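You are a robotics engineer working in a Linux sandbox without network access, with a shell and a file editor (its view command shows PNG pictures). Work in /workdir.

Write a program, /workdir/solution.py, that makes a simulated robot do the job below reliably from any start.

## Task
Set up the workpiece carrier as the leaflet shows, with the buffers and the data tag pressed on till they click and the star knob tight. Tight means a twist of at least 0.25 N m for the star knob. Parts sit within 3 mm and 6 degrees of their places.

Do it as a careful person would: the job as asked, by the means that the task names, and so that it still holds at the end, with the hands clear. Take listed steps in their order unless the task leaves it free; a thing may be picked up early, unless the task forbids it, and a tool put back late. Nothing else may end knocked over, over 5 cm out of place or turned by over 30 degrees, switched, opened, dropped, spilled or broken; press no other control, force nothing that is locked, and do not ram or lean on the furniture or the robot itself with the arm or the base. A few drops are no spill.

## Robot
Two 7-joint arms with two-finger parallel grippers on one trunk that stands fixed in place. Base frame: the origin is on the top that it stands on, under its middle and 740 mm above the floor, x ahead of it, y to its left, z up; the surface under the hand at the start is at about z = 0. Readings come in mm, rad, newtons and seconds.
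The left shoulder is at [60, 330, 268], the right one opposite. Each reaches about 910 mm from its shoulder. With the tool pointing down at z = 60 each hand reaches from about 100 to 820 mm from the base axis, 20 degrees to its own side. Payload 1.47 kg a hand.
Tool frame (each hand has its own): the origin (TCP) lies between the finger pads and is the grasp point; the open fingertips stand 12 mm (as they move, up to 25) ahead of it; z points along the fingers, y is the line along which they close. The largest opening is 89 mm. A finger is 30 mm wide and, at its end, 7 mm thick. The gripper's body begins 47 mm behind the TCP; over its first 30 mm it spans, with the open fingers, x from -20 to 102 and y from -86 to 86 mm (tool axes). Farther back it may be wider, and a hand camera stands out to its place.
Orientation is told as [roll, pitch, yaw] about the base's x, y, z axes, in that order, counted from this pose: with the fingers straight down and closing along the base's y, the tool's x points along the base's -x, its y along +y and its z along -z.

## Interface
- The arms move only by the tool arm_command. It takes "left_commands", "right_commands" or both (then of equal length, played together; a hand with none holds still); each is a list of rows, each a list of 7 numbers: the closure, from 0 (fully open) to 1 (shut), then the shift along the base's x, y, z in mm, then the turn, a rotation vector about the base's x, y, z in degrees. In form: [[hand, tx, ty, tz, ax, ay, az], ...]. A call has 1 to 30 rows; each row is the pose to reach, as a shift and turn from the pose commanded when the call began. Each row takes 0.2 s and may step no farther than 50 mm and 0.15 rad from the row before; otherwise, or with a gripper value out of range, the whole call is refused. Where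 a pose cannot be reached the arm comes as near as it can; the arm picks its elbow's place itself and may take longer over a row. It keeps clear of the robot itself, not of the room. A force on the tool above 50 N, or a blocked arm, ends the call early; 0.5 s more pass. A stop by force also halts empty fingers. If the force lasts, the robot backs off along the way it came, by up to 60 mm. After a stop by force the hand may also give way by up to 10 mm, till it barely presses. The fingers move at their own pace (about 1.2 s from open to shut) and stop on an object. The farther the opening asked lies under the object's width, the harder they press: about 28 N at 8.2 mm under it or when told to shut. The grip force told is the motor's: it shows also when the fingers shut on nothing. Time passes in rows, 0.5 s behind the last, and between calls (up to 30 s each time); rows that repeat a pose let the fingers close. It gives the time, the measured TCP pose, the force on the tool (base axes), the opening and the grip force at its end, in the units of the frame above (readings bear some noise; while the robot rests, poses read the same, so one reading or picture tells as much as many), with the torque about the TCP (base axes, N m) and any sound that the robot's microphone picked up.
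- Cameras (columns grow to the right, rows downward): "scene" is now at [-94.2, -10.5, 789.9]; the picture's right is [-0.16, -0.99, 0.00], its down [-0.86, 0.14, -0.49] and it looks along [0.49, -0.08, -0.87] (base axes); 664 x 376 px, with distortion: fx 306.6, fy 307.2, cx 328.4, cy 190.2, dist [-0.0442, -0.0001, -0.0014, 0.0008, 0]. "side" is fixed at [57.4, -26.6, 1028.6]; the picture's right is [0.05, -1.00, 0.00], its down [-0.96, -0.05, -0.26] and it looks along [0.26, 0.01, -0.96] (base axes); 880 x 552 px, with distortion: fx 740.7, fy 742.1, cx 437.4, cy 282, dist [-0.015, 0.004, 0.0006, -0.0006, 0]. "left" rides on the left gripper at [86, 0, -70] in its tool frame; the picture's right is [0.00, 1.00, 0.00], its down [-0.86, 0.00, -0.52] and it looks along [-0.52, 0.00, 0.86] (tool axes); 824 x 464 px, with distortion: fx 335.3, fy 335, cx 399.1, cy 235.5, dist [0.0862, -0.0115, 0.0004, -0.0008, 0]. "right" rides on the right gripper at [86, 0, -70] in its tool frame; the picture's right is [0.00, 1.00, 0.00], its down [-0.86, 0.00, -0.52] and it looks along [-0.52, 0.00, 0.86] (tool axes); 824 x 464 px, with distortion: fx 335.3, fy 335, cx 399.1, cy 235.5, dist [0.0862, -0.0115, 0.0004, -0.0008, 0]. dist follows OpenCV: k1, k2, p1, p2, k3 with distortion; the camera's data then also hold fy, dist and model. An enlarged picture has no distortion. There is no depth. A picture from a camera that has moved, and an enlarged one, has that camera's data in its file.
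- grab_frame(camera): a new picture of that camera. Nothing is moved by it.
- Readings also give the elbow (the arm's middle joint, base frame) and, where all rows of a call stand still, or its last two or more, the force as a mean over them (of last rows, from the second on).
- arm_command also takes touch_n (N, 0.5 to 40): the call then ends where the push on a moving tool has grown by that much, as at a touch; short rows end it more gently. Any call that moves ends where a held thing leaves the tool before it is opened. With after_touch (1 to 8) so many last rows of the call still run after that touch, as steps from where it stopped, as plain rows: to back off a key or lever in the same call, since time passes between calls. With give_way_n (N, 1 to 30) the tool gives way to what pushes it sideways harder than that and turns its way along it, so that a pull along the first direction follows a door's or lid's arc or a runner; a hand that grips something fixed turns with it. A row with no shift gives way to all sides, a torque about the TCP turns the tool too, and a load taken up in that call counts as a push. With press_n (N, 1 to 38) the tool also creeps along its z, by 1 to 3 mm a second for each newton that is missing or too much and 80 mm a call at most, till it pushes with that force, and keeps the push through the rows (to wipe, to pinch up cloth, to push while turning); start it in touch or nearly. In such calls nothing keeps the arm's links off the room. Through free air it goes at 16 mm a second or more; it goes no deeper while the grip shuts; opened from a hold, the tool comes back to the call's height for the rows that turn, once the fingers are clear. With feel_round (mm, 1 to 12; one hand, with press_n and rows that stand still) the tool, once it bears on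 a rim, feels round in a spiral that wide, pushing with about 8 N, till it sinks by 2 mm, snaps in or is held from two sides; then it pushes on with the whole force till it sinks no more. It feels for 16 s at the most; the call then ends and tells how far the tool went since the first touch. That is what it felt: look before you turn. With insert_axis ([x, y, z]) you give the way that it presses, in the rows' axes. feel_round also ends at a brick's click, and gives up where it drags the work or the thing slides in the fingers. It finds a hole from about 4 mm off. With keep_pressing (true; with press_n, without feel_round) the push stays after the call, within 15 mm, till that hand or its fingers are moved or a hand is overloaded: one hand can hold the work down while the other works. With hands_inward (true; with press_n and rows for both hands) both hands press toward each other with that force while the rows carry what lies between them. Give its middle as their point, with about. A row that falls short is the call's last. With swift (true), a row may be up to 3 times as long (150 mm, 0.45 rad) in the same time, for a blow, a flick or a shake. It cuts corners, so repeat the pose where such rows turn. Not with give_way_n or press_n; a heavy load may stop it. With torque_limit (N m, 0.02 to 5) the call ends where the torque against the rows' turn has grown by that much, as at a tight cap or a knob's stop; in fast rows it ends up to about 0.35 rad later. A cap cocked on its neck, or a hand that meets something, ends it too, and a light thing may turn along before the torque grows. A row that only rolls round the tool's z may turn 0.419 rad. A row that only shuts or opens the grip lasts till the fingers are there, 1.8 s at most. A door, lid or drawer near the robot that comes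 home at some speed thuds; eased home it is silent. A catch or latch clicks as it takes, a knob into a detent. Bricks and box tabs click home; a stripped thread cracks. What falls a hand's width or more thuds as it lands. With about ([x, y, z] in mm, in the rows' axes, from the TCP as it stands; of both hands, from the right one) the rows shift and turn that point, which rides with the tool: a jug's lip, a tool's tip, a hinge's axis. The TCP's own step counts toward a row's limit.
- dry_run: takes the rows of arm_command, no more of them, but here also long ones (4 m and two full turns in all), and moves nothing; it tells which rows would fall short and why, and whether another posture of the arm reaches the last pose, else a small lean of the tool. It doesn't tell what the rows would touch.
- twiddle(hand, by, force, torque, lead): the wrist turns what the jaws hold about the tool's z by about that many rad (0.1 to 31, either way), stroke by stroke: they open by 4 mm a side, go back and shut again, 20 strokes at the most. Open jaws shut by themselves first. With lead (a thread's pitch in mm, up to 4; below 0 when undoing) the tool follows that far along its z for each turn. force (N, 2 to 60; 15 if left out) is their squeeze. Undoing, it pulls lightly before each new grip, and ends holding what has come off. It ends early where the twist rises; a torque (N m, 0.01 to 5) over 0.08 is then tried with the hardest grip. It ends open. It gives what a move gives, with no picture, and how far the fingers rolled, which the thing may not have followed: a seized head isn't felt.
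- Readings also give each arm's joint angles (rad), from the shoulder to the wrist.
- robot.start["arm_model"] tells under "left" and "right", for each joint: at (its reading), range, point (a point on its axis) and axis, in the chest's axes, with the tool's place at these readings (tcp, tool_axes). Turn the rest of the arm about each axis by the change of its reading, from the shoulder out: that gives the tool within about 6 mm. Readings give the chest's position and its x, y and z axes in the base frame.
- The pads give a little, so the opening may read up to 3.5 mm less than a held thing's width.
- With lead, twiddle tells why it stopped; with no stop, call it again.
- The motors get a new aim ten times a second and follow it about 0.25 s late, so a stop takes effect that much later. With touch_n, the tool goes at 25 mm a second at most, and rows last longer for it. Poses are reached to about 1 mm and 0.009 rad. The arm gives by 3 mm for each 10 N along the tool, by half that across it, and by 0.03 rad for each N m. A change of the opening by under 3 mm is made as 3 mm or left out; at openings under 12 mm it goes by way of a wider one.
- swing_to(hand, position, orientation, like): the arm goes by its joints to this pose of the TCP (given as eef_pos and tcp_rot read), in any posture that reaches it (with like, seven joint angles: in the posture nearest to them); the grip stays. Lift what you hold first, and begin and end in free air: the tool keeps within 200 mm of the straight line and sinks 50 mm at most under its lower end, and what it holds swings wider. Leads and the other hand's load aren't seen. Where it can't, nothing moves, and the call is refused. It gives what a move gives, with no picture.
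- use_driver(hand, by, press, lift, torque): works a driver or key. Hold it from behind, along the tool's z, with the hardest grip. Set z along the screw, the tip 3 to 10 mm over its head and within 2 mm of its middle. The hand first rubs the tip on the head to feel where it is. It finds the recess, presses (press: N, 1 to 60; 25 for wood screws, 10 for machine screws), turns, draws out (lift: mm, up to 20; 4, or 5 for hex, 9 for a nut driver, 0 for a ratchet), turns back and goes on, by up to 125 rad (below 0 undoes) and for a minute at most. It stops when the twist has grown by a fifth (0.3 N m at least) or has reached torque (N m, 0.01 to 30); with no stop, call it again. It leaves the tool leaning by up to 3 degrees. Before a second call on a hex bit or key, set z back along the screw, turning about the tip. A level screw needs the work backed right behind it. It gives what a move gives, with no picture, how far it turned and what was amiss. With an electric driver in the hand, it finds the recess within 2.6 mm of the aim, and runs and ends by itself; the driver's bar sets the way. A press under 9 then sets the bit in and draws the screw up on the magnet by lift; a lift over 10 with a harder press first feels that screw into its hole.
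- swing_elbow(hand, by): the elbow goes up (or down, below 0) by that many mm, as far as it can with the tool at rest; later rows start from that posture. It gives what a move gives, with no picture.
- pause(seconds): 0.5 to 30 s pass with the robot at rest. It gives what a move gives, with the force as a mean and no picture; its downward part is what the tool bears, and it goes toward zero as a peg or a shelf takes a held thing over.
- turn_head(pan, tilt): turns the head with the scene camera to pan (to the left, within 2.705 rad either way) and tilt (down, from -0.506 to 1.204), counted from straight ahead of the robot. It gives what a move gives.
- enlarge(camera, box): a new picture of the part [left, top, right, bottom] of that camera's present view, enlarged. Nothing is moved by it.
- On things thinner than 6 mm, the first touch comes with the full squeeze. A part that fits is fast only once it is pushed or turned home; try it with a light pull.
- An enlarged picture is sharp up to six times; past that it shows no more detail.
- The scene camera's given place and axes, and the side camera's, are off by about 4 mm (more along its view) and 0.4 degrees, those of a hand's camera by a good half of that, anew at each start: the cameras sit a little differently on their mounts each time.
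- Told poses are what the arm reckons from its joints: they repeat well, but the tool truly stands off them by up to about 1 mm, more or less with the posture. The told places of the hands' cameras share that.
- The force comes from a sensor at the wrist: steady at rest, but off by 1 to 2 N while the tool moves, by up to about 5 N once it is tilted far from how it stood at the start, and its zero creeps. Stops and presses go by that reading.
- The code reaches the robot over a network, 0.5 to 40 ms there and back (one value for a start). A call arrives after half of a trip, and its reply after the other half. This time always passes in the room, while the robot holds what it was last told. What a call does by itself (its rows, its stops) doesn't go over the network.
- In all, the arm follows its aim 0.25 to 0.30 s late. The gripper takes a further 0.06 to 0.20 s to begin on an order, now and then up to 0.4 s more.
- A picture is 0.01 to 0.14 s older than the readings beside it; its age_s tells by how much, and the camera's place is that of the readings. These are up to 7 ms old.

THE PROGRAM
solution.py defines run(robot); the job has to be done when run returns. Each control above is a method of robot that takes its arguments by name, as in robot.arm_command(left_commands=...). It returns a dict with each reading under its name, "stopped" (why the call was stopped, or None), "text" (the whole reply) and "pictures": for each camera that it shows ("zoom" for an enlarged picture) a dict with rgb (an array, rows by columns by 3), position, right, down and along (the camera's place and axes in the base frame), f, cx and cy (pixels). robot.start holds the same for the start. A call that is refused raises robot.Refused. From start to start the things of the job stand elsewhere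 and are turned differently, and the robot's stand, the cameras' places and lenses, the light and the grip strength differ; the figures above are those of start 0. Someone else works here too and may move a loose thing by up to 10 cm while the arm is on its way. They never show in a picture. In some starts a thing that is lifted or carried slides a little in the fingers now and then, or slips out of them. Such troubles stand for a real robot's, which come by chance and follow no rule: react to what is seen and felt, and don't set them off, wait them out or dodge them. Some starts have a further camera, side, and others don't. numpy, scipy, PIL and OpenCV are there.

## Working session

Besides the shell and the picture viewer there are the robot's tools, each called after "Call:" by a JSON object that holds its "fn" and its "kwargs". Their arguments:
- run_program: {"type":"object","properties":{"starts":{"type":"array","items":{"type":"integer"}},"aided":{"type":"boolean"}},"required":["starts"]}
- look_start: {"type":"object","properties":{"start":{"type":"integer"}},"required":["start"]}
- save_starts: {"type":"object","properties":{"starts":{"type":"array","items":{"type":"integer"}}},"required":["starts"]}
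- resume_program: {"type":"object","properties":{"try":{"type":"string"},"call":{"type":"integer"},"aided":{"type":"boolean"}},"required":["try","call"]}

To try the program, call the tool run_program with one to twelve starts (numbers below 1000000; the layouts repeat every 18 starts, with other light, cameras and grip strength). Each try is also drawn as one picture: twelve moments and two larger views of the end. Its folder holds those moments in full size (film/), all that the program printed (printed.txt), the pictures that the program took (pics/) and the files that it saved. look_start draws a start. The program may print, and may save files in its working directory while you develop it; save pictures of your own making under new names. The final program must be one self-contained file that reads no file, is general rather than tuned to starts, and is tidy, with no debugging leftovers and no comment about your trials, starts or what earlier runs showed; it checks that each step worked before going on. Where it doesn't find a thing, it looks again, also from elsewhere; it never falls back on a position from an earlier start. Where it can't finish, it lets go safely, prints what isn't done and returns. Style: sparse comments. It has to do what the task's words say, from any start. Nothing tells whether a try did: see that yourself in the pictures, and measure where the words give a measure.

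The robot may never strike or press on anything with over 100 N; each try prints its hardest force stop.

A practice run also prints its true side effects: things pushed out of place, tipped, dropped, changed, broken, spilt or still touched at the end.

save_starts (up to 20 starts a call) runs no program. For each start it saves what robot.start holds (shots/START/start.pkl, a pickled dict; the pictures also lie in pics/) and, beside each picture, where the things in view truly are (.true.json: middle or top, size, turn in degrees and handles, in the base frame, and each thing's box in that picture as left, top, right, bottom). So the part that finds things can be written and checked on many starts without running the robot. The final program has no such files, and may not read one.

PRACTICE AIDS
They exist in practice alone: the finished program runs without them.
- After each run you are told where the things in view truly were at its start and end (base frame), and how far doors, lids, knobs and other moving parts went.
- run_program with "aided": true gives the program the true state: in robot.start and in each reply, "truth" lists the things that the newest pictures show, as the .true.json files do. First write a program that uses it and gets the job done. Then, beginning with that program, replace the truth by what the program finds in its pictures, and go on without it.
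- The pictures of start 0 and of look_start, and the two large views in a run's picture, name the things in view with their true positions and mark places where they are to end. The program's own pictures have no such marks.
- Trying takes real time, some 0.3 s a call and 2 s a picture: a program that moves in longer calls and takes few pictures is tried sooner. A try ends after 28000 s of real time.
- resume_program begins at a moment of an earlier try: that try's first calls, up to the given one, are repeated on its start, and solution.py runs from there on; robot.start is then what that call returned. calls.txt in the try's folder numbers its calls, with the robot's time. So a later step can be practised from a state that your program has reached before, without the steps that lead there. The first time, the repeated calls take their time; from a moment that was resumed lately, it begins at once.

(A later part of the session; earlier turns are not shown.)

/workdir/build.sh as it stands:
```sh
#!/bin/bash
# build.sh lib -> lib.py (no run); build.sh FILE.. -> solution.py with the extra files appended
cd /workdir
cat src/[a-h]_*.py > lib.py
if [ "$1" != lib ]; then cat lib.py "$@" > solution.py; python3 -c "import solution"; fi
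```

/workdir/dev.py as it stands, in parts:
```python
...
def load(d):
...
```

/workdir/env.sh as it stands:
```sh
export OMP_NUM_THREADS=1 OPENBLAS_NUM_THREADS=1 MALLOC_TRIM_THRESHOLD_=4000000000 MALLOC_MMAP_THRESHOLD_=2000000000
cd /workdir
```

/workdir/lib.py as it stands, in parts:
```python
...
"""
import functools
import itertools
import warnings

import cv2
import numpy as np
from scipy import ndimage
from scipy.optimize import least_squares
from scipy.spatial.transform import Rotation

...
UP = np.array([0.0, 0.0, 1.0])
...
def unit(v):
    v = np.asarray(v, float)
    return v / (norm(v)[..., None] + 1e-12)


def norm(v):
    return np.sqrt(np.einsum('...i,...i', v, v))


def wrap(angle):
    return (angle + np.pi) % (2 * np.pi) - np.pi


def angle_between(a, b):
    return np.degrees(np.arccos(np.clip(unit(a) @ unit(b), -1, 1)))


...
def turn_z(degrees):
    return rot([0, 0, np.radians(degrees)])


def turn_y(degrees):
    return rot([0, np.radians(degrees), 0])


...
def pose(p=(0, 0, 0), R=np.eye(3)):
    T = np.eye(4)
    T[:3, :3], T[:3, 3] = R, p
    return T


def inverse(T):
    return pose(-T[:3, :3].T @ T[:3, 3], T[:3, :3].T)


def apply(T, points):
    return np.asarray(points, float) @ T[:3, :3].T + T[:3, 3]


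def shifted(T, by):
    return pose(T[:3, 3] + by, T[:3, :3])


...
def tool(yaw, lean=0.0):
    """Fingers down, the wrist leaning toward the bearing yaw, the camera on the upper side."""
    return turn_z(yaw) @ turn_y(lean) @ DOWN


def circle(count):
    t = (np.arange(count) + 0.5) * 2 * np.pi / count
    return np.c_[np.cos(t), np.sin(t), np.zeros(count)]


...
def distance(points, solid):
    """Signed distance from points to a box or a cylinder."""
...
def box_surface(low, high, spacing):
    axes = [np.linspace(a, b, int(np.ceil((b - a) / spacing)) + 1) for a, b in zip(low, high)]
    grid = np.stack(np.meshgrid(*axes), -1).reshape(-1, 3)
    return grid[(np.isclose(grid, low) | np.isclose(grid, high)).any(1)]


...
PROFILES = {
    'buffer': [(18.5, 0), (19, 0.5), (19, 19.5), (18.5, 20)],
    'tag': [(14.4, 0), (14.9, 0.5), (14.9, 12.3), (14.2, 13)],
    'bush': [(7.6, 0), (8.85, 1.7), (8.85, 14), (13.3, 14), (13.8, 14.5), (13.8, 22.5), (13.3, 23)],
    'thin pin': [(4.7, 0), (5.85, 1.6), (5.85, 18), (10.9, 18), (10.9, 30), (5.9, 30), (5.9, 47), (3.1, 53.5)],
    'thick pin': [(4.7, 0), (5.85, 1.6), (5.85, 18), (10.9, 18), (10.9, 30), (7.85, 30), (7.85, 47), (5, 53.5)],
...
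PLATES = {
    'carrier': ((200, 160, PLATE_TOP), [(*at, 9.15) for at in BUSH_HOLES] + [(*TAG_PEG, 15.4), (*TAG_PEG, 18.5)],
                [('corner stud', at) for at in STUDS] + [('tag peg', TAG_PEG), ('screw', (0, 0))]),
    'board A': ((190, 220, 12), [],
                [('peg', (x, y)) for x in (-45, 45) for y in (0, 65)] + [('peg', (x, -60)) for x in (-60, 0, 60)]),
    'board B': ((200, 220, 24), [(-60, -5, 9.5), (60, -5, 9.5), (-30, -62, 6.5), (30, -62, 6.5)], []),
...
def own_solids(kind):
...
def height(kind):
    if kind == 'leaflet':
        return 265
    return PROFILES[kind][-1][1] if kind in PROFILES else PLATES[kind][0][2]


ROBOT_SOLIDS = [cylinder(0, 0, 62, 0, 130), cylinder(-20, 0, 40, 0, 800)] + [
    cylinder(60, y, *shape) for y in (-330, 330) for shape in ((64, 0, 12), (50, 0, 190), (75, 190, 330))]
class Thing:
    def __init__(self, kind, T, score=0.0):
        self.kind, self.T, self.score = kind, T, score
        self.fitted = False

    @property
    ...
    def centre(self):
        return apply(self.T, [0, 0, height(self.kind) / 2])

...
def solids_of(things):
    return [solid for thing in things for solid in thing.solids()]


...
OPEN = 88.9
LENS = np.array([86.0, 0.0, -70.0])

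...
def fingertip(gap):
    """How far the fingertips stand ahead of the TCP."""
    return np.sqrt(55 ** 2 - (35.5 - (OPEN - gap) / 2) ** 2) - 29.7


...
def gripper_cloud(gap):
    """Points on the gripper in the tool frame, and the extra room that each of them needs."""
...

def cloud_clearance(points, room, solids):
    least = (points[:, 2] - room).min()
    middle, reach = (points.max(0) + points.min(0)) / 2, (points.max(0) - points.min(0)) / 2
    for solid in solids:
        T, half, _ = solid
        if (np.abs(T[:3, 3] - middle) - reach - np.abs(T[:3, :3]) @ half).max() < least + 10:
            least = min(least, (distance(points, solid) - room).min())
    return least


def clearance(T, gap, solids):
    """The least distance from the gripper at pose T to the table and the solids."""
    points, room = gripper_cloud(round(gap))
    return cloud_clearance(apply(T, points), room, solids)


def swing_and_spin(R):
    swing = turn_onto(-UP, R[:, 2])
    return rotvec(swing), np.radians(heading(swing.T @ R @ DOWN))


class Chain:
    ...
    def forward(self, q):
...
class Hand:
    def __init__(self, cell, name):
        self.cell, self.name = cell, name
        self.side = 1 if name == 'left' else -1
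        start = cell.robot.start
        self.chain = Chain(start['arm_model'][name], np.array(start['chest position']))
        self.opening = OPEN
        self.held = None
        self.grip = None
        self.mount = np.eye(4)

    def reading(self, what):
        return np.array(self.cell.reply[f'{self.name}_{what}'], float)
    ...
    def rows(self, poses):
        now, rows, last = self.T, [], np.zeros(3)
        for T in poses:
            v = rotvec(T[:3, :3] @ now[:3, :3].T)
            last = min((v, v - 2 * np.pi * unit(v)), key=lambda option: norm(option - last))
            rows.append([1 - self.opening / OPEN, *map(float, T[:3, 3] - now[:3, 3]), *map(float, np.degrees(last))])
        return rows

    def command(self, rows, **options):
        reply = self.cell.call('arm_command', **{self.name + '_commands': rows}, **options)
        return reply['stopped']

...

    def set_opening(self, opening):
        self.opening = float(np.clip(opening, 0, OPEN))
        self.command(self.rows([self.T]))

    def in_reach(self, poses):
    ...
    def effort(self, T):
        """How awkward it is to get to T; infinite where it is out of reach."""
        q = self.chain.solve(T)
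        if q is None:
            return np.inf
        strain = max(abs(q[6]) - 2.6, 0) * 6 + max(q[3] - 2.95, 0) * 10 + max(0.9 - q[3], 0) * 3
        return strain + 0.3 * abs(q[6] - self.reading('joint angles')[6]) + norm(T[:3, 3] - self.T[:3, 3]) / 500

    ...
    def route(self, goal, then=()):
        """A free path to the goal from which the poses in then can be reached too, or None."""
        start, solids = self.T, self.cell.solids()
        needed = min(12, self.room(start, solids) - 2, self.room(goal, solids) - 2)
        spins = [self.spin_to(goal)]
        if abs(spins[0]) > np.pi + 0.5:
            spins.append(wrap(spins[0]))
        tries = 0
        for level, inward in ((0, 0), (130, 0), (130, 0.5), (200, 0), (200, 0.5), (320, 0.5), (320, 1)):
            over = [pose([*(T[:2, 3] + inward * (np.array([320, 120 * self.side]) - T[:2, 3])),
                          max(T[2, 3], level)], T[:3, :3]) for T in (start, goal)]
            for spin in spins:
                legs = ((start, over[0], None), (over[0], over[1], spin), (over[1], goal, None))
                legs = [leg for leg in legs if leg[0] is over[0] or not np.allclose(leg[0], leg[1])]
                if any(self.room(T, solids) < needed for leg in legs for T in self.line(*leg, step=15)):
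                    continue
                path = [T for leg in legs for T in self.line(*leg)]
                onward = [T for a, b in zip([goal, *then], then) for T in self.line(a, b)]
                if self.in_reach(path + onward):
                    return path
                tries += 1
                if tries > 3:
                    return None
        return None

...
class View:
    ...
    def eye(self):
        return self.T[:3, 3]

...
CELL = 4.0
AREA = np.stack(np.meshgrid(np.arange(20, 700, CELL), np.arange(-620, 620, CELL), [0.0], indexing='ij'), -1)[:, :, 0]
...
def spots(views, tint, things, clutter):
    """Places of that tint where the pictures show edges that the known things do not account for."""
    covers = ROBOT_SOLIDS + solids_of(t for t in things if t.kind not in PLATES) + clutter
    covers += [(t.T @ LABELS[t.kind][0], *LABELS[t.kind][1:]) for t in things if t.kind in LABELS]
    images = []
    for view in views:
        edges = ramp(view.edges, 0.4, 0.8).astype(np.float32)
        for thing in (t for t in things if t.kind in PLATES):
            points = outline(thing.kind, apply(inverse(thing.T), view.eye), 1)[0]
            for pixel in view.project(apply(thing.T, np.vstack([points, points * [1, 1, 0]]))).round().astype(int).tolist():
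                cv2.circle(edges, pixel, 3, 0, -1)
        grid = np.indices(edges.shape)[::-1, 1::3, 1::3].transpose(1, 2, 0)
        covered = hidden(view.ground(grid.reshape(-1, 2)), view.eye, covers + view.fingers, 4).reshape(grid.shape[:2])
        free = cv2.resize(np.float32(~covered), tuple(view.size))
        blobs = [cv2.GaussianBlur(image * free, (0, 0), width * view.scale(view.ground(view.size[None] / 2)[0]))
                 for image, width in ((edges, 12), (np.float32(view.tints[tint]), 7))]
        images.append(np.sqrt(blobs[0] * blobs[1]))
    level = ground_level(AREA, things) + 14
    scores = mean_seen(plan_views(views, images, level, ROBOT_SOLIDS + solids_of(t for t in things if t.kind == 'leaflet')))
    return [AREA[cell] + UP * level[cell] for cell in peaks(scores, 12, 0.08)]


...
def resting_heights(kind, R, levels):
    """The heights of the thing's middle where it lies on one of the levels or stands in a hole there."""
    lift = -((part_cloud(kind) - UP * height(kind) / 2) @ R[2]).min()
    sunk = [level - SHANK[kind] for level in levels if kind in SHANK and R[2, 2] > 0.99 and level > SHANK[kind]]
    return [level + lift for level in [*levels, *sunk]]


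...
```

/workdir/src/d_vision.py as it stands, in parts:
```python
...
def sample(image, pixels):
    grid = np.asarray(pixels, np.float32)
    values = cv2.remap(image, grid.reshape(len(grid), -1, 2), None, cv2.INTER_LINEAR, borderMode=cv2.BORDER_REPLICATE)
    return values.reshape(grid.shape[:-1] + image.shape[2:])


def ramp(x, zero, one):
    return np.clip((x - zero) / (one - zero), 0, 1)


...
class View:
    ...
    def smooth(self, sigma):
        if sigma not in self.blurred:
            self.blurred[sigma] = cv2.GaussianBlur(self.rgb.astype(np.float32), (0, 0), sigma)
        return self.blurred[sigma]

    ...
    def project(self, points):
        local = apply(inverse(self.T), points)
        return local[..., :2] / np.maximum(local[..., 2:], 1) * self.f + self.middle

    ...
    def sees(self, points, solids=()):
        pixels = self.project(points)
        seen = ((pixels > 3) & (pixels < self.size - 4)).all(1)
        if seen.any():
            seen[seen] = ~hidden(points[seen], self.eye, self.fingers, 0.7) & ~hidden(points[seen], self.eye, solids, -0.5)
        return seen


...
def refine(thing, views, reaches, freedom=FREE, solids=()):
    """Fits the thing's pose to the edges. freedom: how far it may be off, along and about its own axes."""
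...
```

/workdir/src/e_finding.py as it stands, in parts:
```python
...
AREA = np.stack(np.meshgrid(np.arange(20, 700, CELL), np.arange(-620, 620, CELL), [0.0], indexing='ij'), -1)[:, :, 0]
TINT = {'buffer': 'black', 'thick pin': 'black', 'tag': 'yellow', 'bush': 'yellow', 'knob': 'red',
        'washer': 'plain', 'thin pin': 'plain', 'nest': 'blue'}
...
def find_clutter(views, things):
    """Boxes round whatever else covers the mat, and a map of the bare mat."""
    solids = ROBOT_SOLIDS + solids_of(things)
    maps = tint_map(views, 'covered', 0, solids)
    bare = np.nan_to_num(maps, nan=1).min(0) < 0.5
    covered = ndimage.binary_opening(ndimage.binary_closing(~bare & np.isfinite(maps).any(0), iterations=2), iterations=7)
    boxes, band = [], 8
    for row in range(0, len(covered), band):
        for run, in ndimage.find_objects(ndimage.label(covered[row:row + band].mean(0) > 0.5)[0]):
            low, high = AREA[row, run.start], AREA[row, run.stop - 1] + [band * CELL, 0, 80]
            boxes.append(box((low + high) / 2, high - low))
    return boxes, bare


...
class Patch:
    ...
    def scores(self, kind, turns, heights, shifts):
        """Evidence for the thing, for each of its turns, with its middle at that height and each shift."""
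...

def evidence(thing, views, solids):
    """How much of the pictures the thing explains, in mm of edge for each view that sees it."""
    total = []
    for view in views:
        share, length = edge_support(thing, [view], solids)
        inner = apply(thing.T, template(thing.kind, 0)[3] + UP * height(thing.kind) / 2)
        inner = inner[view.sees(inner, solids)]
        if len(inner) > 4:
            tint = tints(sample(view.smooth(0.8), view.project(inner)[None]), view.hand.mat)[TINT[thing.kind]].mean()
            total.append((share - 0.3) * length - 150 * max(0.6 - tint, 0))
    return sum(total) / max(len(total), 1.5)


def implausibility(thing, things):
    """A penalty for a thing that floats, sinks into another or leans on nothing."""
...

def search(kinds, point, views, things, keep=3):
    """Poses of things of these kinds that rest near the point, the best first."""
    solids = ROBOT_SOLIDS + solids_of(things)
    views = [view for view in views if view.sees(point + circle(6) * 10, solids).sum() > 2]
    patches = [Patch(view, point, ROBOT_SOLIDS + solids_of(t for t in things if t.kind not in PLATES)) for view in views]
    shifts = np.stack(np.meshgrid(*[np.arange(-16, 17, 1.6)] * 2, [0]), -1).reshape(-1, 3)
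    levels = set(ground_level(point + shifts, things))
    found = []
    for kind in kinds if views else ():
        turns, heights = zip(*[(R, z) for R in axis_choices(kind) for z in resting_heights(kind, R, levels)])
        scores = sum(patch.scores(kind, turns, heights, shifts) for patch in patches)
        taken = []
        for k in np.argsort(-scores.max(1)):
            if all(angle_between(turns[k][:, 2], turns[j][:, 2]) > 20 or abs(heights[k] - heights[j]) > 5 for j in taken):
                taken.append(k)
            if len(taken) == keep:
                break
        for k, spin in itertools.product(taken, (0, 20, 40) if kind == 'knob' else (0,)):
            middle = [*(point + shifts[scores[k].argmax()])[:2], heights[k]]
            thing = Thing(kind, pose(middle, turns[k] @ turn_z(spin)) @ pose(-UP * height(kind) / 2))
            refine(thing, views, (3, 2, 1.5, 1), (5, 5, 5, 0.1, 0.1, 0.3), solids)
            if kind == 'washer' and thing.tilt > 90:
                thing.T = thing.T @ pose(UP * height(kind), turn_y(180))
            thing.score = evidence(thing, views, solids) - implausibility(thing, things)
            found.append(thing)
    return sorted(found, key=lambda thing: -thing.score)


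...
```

```bash
cd /workdir && . env.sh && python3 - <<'EOF'
s=open('/workdir/src/e_finding.py').read()
s=s.replace('''def evidence(thing''','''def gleam(view, pin, solids):
    """The length along which a polished pin stands out from the ground, less that along which it does not."""
    spine = apply(pin.T, np.arange(0.5, height(pin.kind))[:, None] * UP)
    across = np.cross(pin.axis, unit(pin.centre - view.eye))
    offsets = np.r_[-22, -18, 18, 22, np.arange(-3.5, 4)]
    light = np.log(sample(view.smooth(0.8), view.project(spine[:, None] + offsets[:, None] * unit(across))).mean(2) + 20)
    contrast = np.maximum(np.abs(light[:, 4:] - np.median(light[:, :4])).max(1), np.ptp(light[:, 4:], axis=1))
    return (2 * ramp(contrast, 0.15, 0.4) - 1)[view.sees(spine, solids)].sum() * norm(across)


def evidence(thing''')
s=s.replace('''            total.append((share - 0.3) * length - 150 * max(0.6 - tint, 0))
''','''            total.append((share - 0.3) * length - 150 * max(0.55 - tint, 0)
                         + (gleam(view, thing, solids) if thing.kind == 'thin pin' else 0))
''')
s=s.replace('''    views = [view for view in views if view.sees(point + circle(6) * 10, solids).sum() > 2]
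''','''    views = [view for view in views if view.sees(point + circle(6) * 10, ROBOT_SOLIDS).sum() > 2]
''')
s=s.replace('''        for k, spin in itertools.product(taken, (0, 20, 40) if kind == 'knob' else (0,)):
            middle = [*(point + shifts[scores[k].argmax()])[:2], heights[k]]
            thing = Thing(kind, pose(middle, turns[k] @ turn_z(spin)) @ pose(-UP * height(kind) / 2))
            refine(thing, views, (3, 2, 1.5, 1), (5, 5, 5, 0.1, 0.1, 0.3), solids)
            if kind == 'washer' and thing.tilt > 90:
                thing.T = thing.T @ pose(UP * height(kind), turn_y(180))
            thing.score = evidence(thing, views, solids) - implausibility(thing, things)
            found.append(thing)
    return sorted(found, key=lambda thing: -thing.score)
''','''        options = [judged(kind, pose([*(point + shifts[scores[k].argmax()])[:2], heights[k]], turns[k] @ turn_z(spin))
                          @ pose(-UP * height(kind) / 2), views, things)
                   for k in taken for spin in ((0, 20, 40) if kind == 'knob' else (0,))]
        best = max(options, key=lambda thing: thing.score)
        if kind in REVERSAL:
            options.append(judged(kind, best.T @ pose(UP * REVERSAL[kind], turn_y(180)), views, things))
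        found += options
    return sorted(found, key=lambda thing: -thing.score)
''').replace('''def search(kinds''','''def judged(kind, T, views, things):
    solids = ROBOT_SOLIDS + solids_of(things)
    thing = refine(Thing(kind, T), views, (3, 2, 1.5, 1), (5, 5, 5, 0.1, 0.1, 0.3), solids)
    if kind == 'washer' and thing.tilt > 90:
        thing.T = thing.T @ pose(UP * height(kind), turn_y(180))
    thing.score = evidence(thing, views, solids) - implausibility(thing, things)
    return thing


def search(kinds''').replace('''    solids = ROBOT_SOLIDS + solids_of(things)
    views = [view for''','''    views = [view for''')
s=s.replace("TINT = {","REVERSAL = {'buffer': 20, 'tag': 13, 'thin pin': 48, 'thick pin': 48}\nTINT = {")
open('/workdir/src/e_finding.py','w').write(s)
EOF
./build.sh lib; (time python3 t3.py) > /tmp/t3.txt 2>&1 &
sleep 560; cat /tmp/t3.txt
```

```text
11 21s n=11 min buf126 ta57 buh34 thn61 thc111 wah40 knb159
18 20s n=11 min buf78 ta91 buh20 thn67 thc97 wah45 knb98
19 19s n=11 min buf108 ta118 buh68 thn50 thc48 wah47 knb75
20 21s n=11 min buf91 ta113 buh52 thn60 thc82 wah48 knb109
     CLOSE tag t0: tag e0.3 a5 s123 true 117 rival tag a178 s39
21 22s n=11 min buf120 ta116 buh75 thn65 thc76 wah51 knb107
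22 22s n=11 min buf91 ta116 buh59 thn71 thc92 wah49 knb109 | thin pin t89 e5 a7 s71 true 54
     CLOSE thin pin t89: thin pin e0.1 a0 s112 true 110 rival thin pin a180 s101
24 21s n=11 min buf109 ta127 buh61 thn91 thc60 wah43 knb104
     CLOSE bush t178: bush e0.6 a6 s77 true 88 rival tag a154 s16
     CLOSE thin pin t90: thin pin e0.0 a0 s108 true 109 rival thin pin a180 s97
23 22s n=11 min buf121 ta124 buh62 thn78 thc81 wah58 knb102
25 20s n=11 min buf123 ta122 buh57 thn53 thc58 wah38 knb111 | thin pin t0 e822 a92 s53 true 9
26 20s n=11 min buf123 ta109 buh59 thn81 thc111 wah27 knb146 | washer t45 e4 a15 s27 true -5
27 20s n=11 min buf89 ta92 buh34 thn63 thc96 wah44 knb94
28 29s n=11 min buf125 ta130 buh57 thn79 thc73 wah36 knb134
30 31s n=11 min buf100 ta123 buh58 thn76 thc105 wah55 knb102
31 27s n=11 min buf126 ta109 buh44 thn73 thc113 wah54 knb93 | thin pin t91 e5 a6 s73 true 45
32 24s n=11 min buf114 ta107 buh48 thn62 thc96 wah46 knb123
     CLOSE buffer t0: buffer e1.9 a0 s76 true 71 rival buffer a178 s60
33 25s n=11 min buf107 ta71 buh47 thn75 thc60 wah34 knb81 | tag t90 e1 a179 s71 true 57
     CLOSE thin pin t90: thin pin e0.0 a0 s110 true 111 rival thin pin a178 s100
34 30s n=11 min buf111 ta95 buh57 thn62 thc66 wah50 knb117 | thin pin t90 e3 a2 s62 true 47
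35 25s n=11 min buf115 ta115 buh37 thn61 thc47 wah40 knb100 | bush t0 e1 a11 s37 true 42

real	5m25.562s
user	10m17.994s
sys	0m20.171s
```

```bash
cd /workdir && . env.sh
python3 - <<'EOF'
s=open('/workdir/src/e_finding.py').read()
s=s.replace("if t.kind not in PLATES) + clutter\n","if t.kind not in PLATES) + [(T, half + 15, False) for T, half, _ in clutter]\n")
s=s.replace("    return (2 * ramp(contrast, 0.15, 0.4) - 1)[","    return (2 * ramp(contrast, 0.15, 0.4) - 1.4)[")
s=s.replace('''"""The length along which a polished pin stands out from the ground, less that along which it does not."""''','''"""Evidence for a polished pin, whose edges are faint: it stands out from the ground all along."""''')
open('/workdir/src/e_finding.py','w').write(s)

s=open('/workdir/src/c_motion.py').read()
i=s.index('def cloud_clearance'); j=s.index('def swing_and_spin')
s=s[:i]+'''def cloud_clearance(points, room, solids):
    """The least distance from a cloud, or from each of several, to the table and the solids."""
    least = (points[..., 2] - room).min(-1)
    flat = points.reshape(-1, 3)
    middle, reach = (flat.max(0) + flat.min(0)) / 2, (flat.max(0) - flat.min(0)) / 2
    for solid in solids:
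        T, half, _ = solid
        if (np.abs(T[:3, 3] - middle) - reach - np.abs(T[:3, :3]) @ half).max() < least.max() + 10:
            least = np.minimum(least, (distance(points, solid) - room).min(-1))
    return least


def clearance(T, gap, solids):
    points, room = gripper_cloud(round(gap))
    return cloud_clearance(apply(T, points), room, solids)


'''+s[j:]
s=s.replace("LENS = np.array([86.0, 0.0, -70.0])","CAMERA = pose([86, 0, -70], turn_y(-31.1) @ turn_z(90))")
s=s.replace('''        strain = max(''','''        joints = self.chain.forward(q)[1][3:6]
        if cloud_clearance(joints, 60, solids_of(t for t in self.cell.things if t.kind == 'leaflet')) < 0:
            return np.inf
        strain = max(''')
s=s.replace("((0, 0), (130, 0), (130, 0.5), (200, 0)","((0, 0), (95, 0), (130, 0), (130, 0.5), (200, 0)")
s=s.replace('''    def set_opening(self''','''    def shift(self, by, step=25.0, **options):
        """Moves by that much, whatever the tool bears; tells why the move was stopped."""
        count = int(norm(by) / step) + 1
        return self.command([[1 - self.opening / OPEN, *map(float, by * (k + 1) / count), 0, 0, 0] for k in range(count)], **options)

    def set_opening(self''')
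s=s.replace("        self.command(self.rows([self.T]))\n","        self.shift(np.zeros(3))\n")
s=s.replace("        self.mount = np.eye(4)\n","        self.mount = np.eye(4)\n        self.mat = None\n")
open('/workdir/src/c_motion.py','w').write(s)

s=open('/workdir/src/b_things.py').read()
s=s.replace("        self.fitted = False\n","        self.seat = None\n")
open('/workdir/src/b_things.py','w').write(s)
EOF
cat > src/f_planning.py <<'EOF'

# ---------------------------------------------------------------- grasps

# Where the fingers may take a part: from and to which height, and its width there.
BANDS = {
    'buffer': [(0.5, 19.5, 38)], 'tag': [(0.5, 12.3, 29.8)], 'washer': [(0.4, 7.6, 31.4)], 'nest': [(0, 16, 48)],
    'bush': [(14.5, 22.5, 27.6), (1.7, 14, 17.7)], 'knob': [(16, 25, 38.5), (0, 16, 18.4)],
    'thin pin': [(18, 30, 21.8), (30, 47, 11.8)], 'thick pin': [(18, 30, 21.8), (30, 47, 15.7)],
}
PUSH_FITS = ('buffer', 'tag')
APPROACH = 55.0


class Grip(NamedTuple):
    T: np.ndarray
    lean: int
    width: float
    cost: float


class Plan(NamedTuple):
    cost: float
    hand: Hand
    grip: Grip
    opening: float
    pick: np.ndarray
    place: np.ndarray
    final: bool


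@functools.lru_cache(None)
def grips(kind):
    """The ways to hold a part, as poses of the tool in the part's frame, closing along its y."""
    result = []
    for low, high, width in BANDS[kind]:
        tip = fingertip(width)
        wider = [solid for solid in own_solids(kind) if kind in PROFILES and solid[1][0] > width / 2 + 3]
        leans, offsets = ((0, -10, 10, 20), (0,)) if kind == 'nest' else (range(-170, 190, 10), (0, -5, 5, -9, 9))
        for lean, offset, depth in itertools.product(leans, offsets, (0, 1.25, 2.5, 4, 6, 8, 12)):
            T = pose(UP * (low + high) / 2 - tool(0, lean) @ [offset, 0, tip - depth], tool(0, lean))
            x, _, z = apply(inverse(T), np.arange(low + 0.25, high, 0.5)[:, None] * UP).T
            contact = 0.5 * ramp(np.minimum(15 - np.abs(x), tip - z), 0, 3.5).sum()
            if contact > 3 and all(distance(apply(T, gripper_cloud(round(width))[0]), solid).min() > 1.5 for solid in wider):
                result.append(Grip(T, lean, width, 5 / min(contact, 10) + 0.05 * abs(offset) + 0.01 * abs(depth - 5)))
    return result


def spins(kind, grip):
    """The turns about the part's axis at which the grip can be taken."""
    if kind == 'nest':
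        return np.array([pose(R=turn_z(turn)) for turn in (0, 180)])
    step = 60 if kind == 'knob' and grip.width > 30 else 15
    return np.array([pose(R=turn_z(turn)) for turn in range(0, 360, step)])


def gripper_corners(gap):
    points, room = gripper_cloud(round(gap))
    groups = [points[(room == r) & (points[:, 1] * side > 0)] for r in (0, 4, 5) for side in (-1, 1)]
    return np.vstack([box_surface(group.min(0), group.max(0), 100) for group in groups])


def tightness(T, gaps, solids):
    """A cost for how close the gripper at T comes to things; it may come closer from above than from the side."""
    if min(clearance(T, gap, solids) for gap in gaps) < 0.9:
        return np.inf
    side = min(clearance(shifted(T, UP * 4), gap, solids) for gap in gaps)
    return 0.25 * max(4.5 - side, 0) ** 2


def backed(T, by):
    return shifted(T, -by * T[:3, 2])


def seating(hand, kind, grip, seat, solids):
    """The cost and the tool's pose of the best way to put the part in its seat with this grip."""
    if not -40 <= grip.lean <= 60 or kind == 'knob' and (grip.width < 30 or grip.lean or abs(grip.T[0, 3]) > 1):
        return np.inf, None
    turns = [np.eye(4)] if kind == 'nest' else [pose(R=turn_z(turn)) for turn in range(0, 360, 15)]
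    corners = gripper_corners(grip.width + 6)
    best = np.inf, None
    for T in (seat @ turn @ grip.T for turn in turns):
        if cloud_clearance(apply(T, corners), 0, solids) > 0.9:
            cost = hand.effort(T)
            if cost < best[0]:
                best = min(best, (cost + tightness(T, (grip.width, grip.width + 6), solids), T), key=lambda option: option[0])
    return best[0] + (abs(grip.lean) / (15 if kind in PUSH_FITS else 25)) ** 1.5, best[1]


def station(hand, bare, solids):
    """A free place on the mat, with a bearing in which the tool can lean far to both sides there."""
    free = ndimage.distance_transform_edt(bare) * CELL
    places = AREA[::5, ::5][free[::5, ::5] > 35]
    best = np.inf, None
    for place in places[np.argsort(norm(places - [270, 150 * hand.side, 0]))][:60]:
        for yaw in range(0, 360, 30):
            poses = [pose(place + UP * 38, tool(yaw, lean)) for lean in (58, -30)]
            cost = norm(place - [270, 150 * hand.side, 0]) / 400 - min(free[tuple(((place - AREA[0, 0])[:2] / CELL).astype(int))], 70) / 50
            if cost + 1 < best[0] and all(clearance(T, 50, solids) > 8 for T in poses):
                cost += sum(hand.effort(T) for T in poses) / 2
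                if cost < best[0] and hand.route(shifted(poses[0], UP * 30), poses):
                    best = cost, pose(place, turn_z(yaw))
    return best[1]


def setting_down(thing, grip, place, solids):
    """The cost and the tool's pose of the best way to set the part down with this grip, nearer to upright."""
    options = [(np.inf, None)]
    stages = [(0, 6)] * ('pin' not in thing.kind) + [(side, 12 if thing.tilt > 105 else 18) for side in (90, -90)]
    for (tilt, cost), slack in itertools.product(stages if place is not None else (), (0, -8, 8)):
        lean = np.degrees(wrap(np.radians(grip.lean + tilt + slack)))
        if -35 <= lean <= 62 and (thing.kind not in ('nest', 'washer') or tilt == 0):
            R = turn_y(tilt + slack)
            middle = UP * resting_heights(thing.kind, R, [0])[0]
            T = place @ pose(middle, R) @ pose(-UP * height(thing.kind) / 2) @ grip.T
            cost += abs(slack) / 8 + (abs(lean - 10) / 45) ** 2
            options.append((cost + tightness(T, (grip.width, grip.width + 10), solids), T))
    return min(options, key=lambda option: option[0])


def picks(thing, solids):
    """Grips and poses of the tool that take the thing without the gripper's corners touching anything."""
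    options = [(grip, T) for grip in grips(thing.kind) for T in thing.T @ spins(thing.kind, grip) @ grip.T
               if T[2, 2] < -0.45 and T[2, 0] > -0.6]
    result = []
    for width in {grip.width for grip, _ in options}:
        batch = [(grip, T) for grip, T in options if grip.width == width]
        poses = np.array([T for _, T in batch])
        points = gripper_corners(width + 5) @ poses[:, :3, :3].transpose(0, 2, 1) + poses[:, None, :3, 3]
        near = [solid for solid in solids if distance(thing.centre, solid) < 160]
        result += [option for option, room in zip(batch, cloud_clearance(points, 0, near)) if room > 0.9]
    return result


def plans(cell, thing, seat):
    """Ways to take the thing to its seat, or to a better pose on the table; the best first."""
    solids = cell.solids(but=thing)
    options = picks(thing, solids)
    stations = functools.lru_cache(None)(lambda hand: station(hand, cell.bare_mat(but=thing), solids))
    outcomes, queue, count = {}, [], itertools.count()
    for (grip, T), hand in itertools.product(options, cell.hands):
        awkward = (angle_between(T[:3, 2], -UP) / 45) ** 2 + 2 * T[2, 1] ** 2 + max(-hand.side * thing.centre[1], 0) / 40
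        queue.append((grip.cost + awkward + min(abs(grip.lean) / 25, 3.3) ** 1.5, next(count), grip.cost + awkward, hand, grip, T))
    heapq.heapify(queue)
    while queue:
        bound, _, cost, hand, grip, T = heapq.heappop(queue)
        if isinstance(T, Plan):
            yield T
            continue
        if (hand, id(grip)) not in outcomes:
            outcome = *seating(hand, thing.kind, grip, seat, solids), True
            if outcome[0] > 9:
                outcome = min(outcome, (*setting_down(thing, grip, stations(hand), solids), False), key=lambda option: option[0])
            outcomes[hand, id(grip)] = outcome
        onward, place, final = outcomes[hand, id(grip)]
        if np.isfinite(onward) and cost + onward > bound + 1e-6:
            heapq.heappush(queue, (cost + onward, next(count), cost, hand, grip, T))
        elif np.isfinite(onward):
            tight, opening = min((tightness(T, (grip.width, grip.width + extra), solids) + 2.5 - extra / 4, grip.width + extra)
                                 for extra in (10, 5))
            if np.isfinite(tight) and all(clearance(backed(T, by), opening, solids) > 2 for by in (12, 25, 40, APPROACH)):
                total = cost + onward + tight + hand.effort(T)
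                if np.isfinite(total):
                    heapq.heappush(queue, (total, next(count), 0, hand, grip, Plan(total, hand, grip, opening, T, place, final)))
EOF
python3 - <<'EOF'
s=open('/workdir/src/a_geometry.py').read()
s=s.replace("import functools\nimport itertools\nimport warnings\n","import functools\nimport heapq\nimport itertools\nimport warnings\nfrom typing import NamedTuple\n").replace("from scipy.optimize import least_squares\n","")
open('/workdir/src/a_geometry.py','w').write(s)
EOF
./build.sh lib; python3 -c "
from lib import *
print(CAMERA.round(3))
for k in BANDS: print(k,len(grips(k)))
import pickle; s=pickle.load(open('shots/0/start.pkl','rb')); print(s.keys())
"; ls shots; sed -n 1,12p runs/005_start0/calls.txt; grep -h -i -m3 "sound\|heard" runs/*/printed.txt | head -5
```

```text
[[  0.     -0.856  -0.517  86.   ]
 [  1.      0.      0.      0.   ]
 [  0.     -0.517   0.856 -70.   ]
 [  0.      0.      0.      1.   ]]
buffer 1222
tag 1186
washer 935
nest 28
bush 1096
knob 1183
thin pin 1347
thick pin 1363
dict_keys(['stopped', 'text', 'time', 'left_eef_pos', 'left_tcp_rot', 'left_wrist_force', 'left_wrist_torque', 'left_finger_gap', 'left_gripper_force', 'left_joint angles', 'left_elbow', 'right_eef_pos', 'right_tcp_rot', 'right_wrist_force', 'right_wrist_torque', 'right_finger_gap', 'right_gripper_force', 'right_joint angles', 'right_elbow', 'chest position', 'chest axes', 'head pan, tilt', 'pictures', 'arm_model'])
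0
1
10
11
12
13
14
15
16
17
2
3
4
5
6
7
8
9
1 2.0 s arm_command
2 2.9 s arm_command
3 6.0 s swing_to
4 8.3 s swing_to
5 9.7 s arm_command
6 9.7 s enlarge
7 12.0 s arm_command
8 12.0 s enlarge
9 14.2 s arm_command
10 14.2 s enlarge
11 17.6 s arm_command
12 17.6 s enlarge
```

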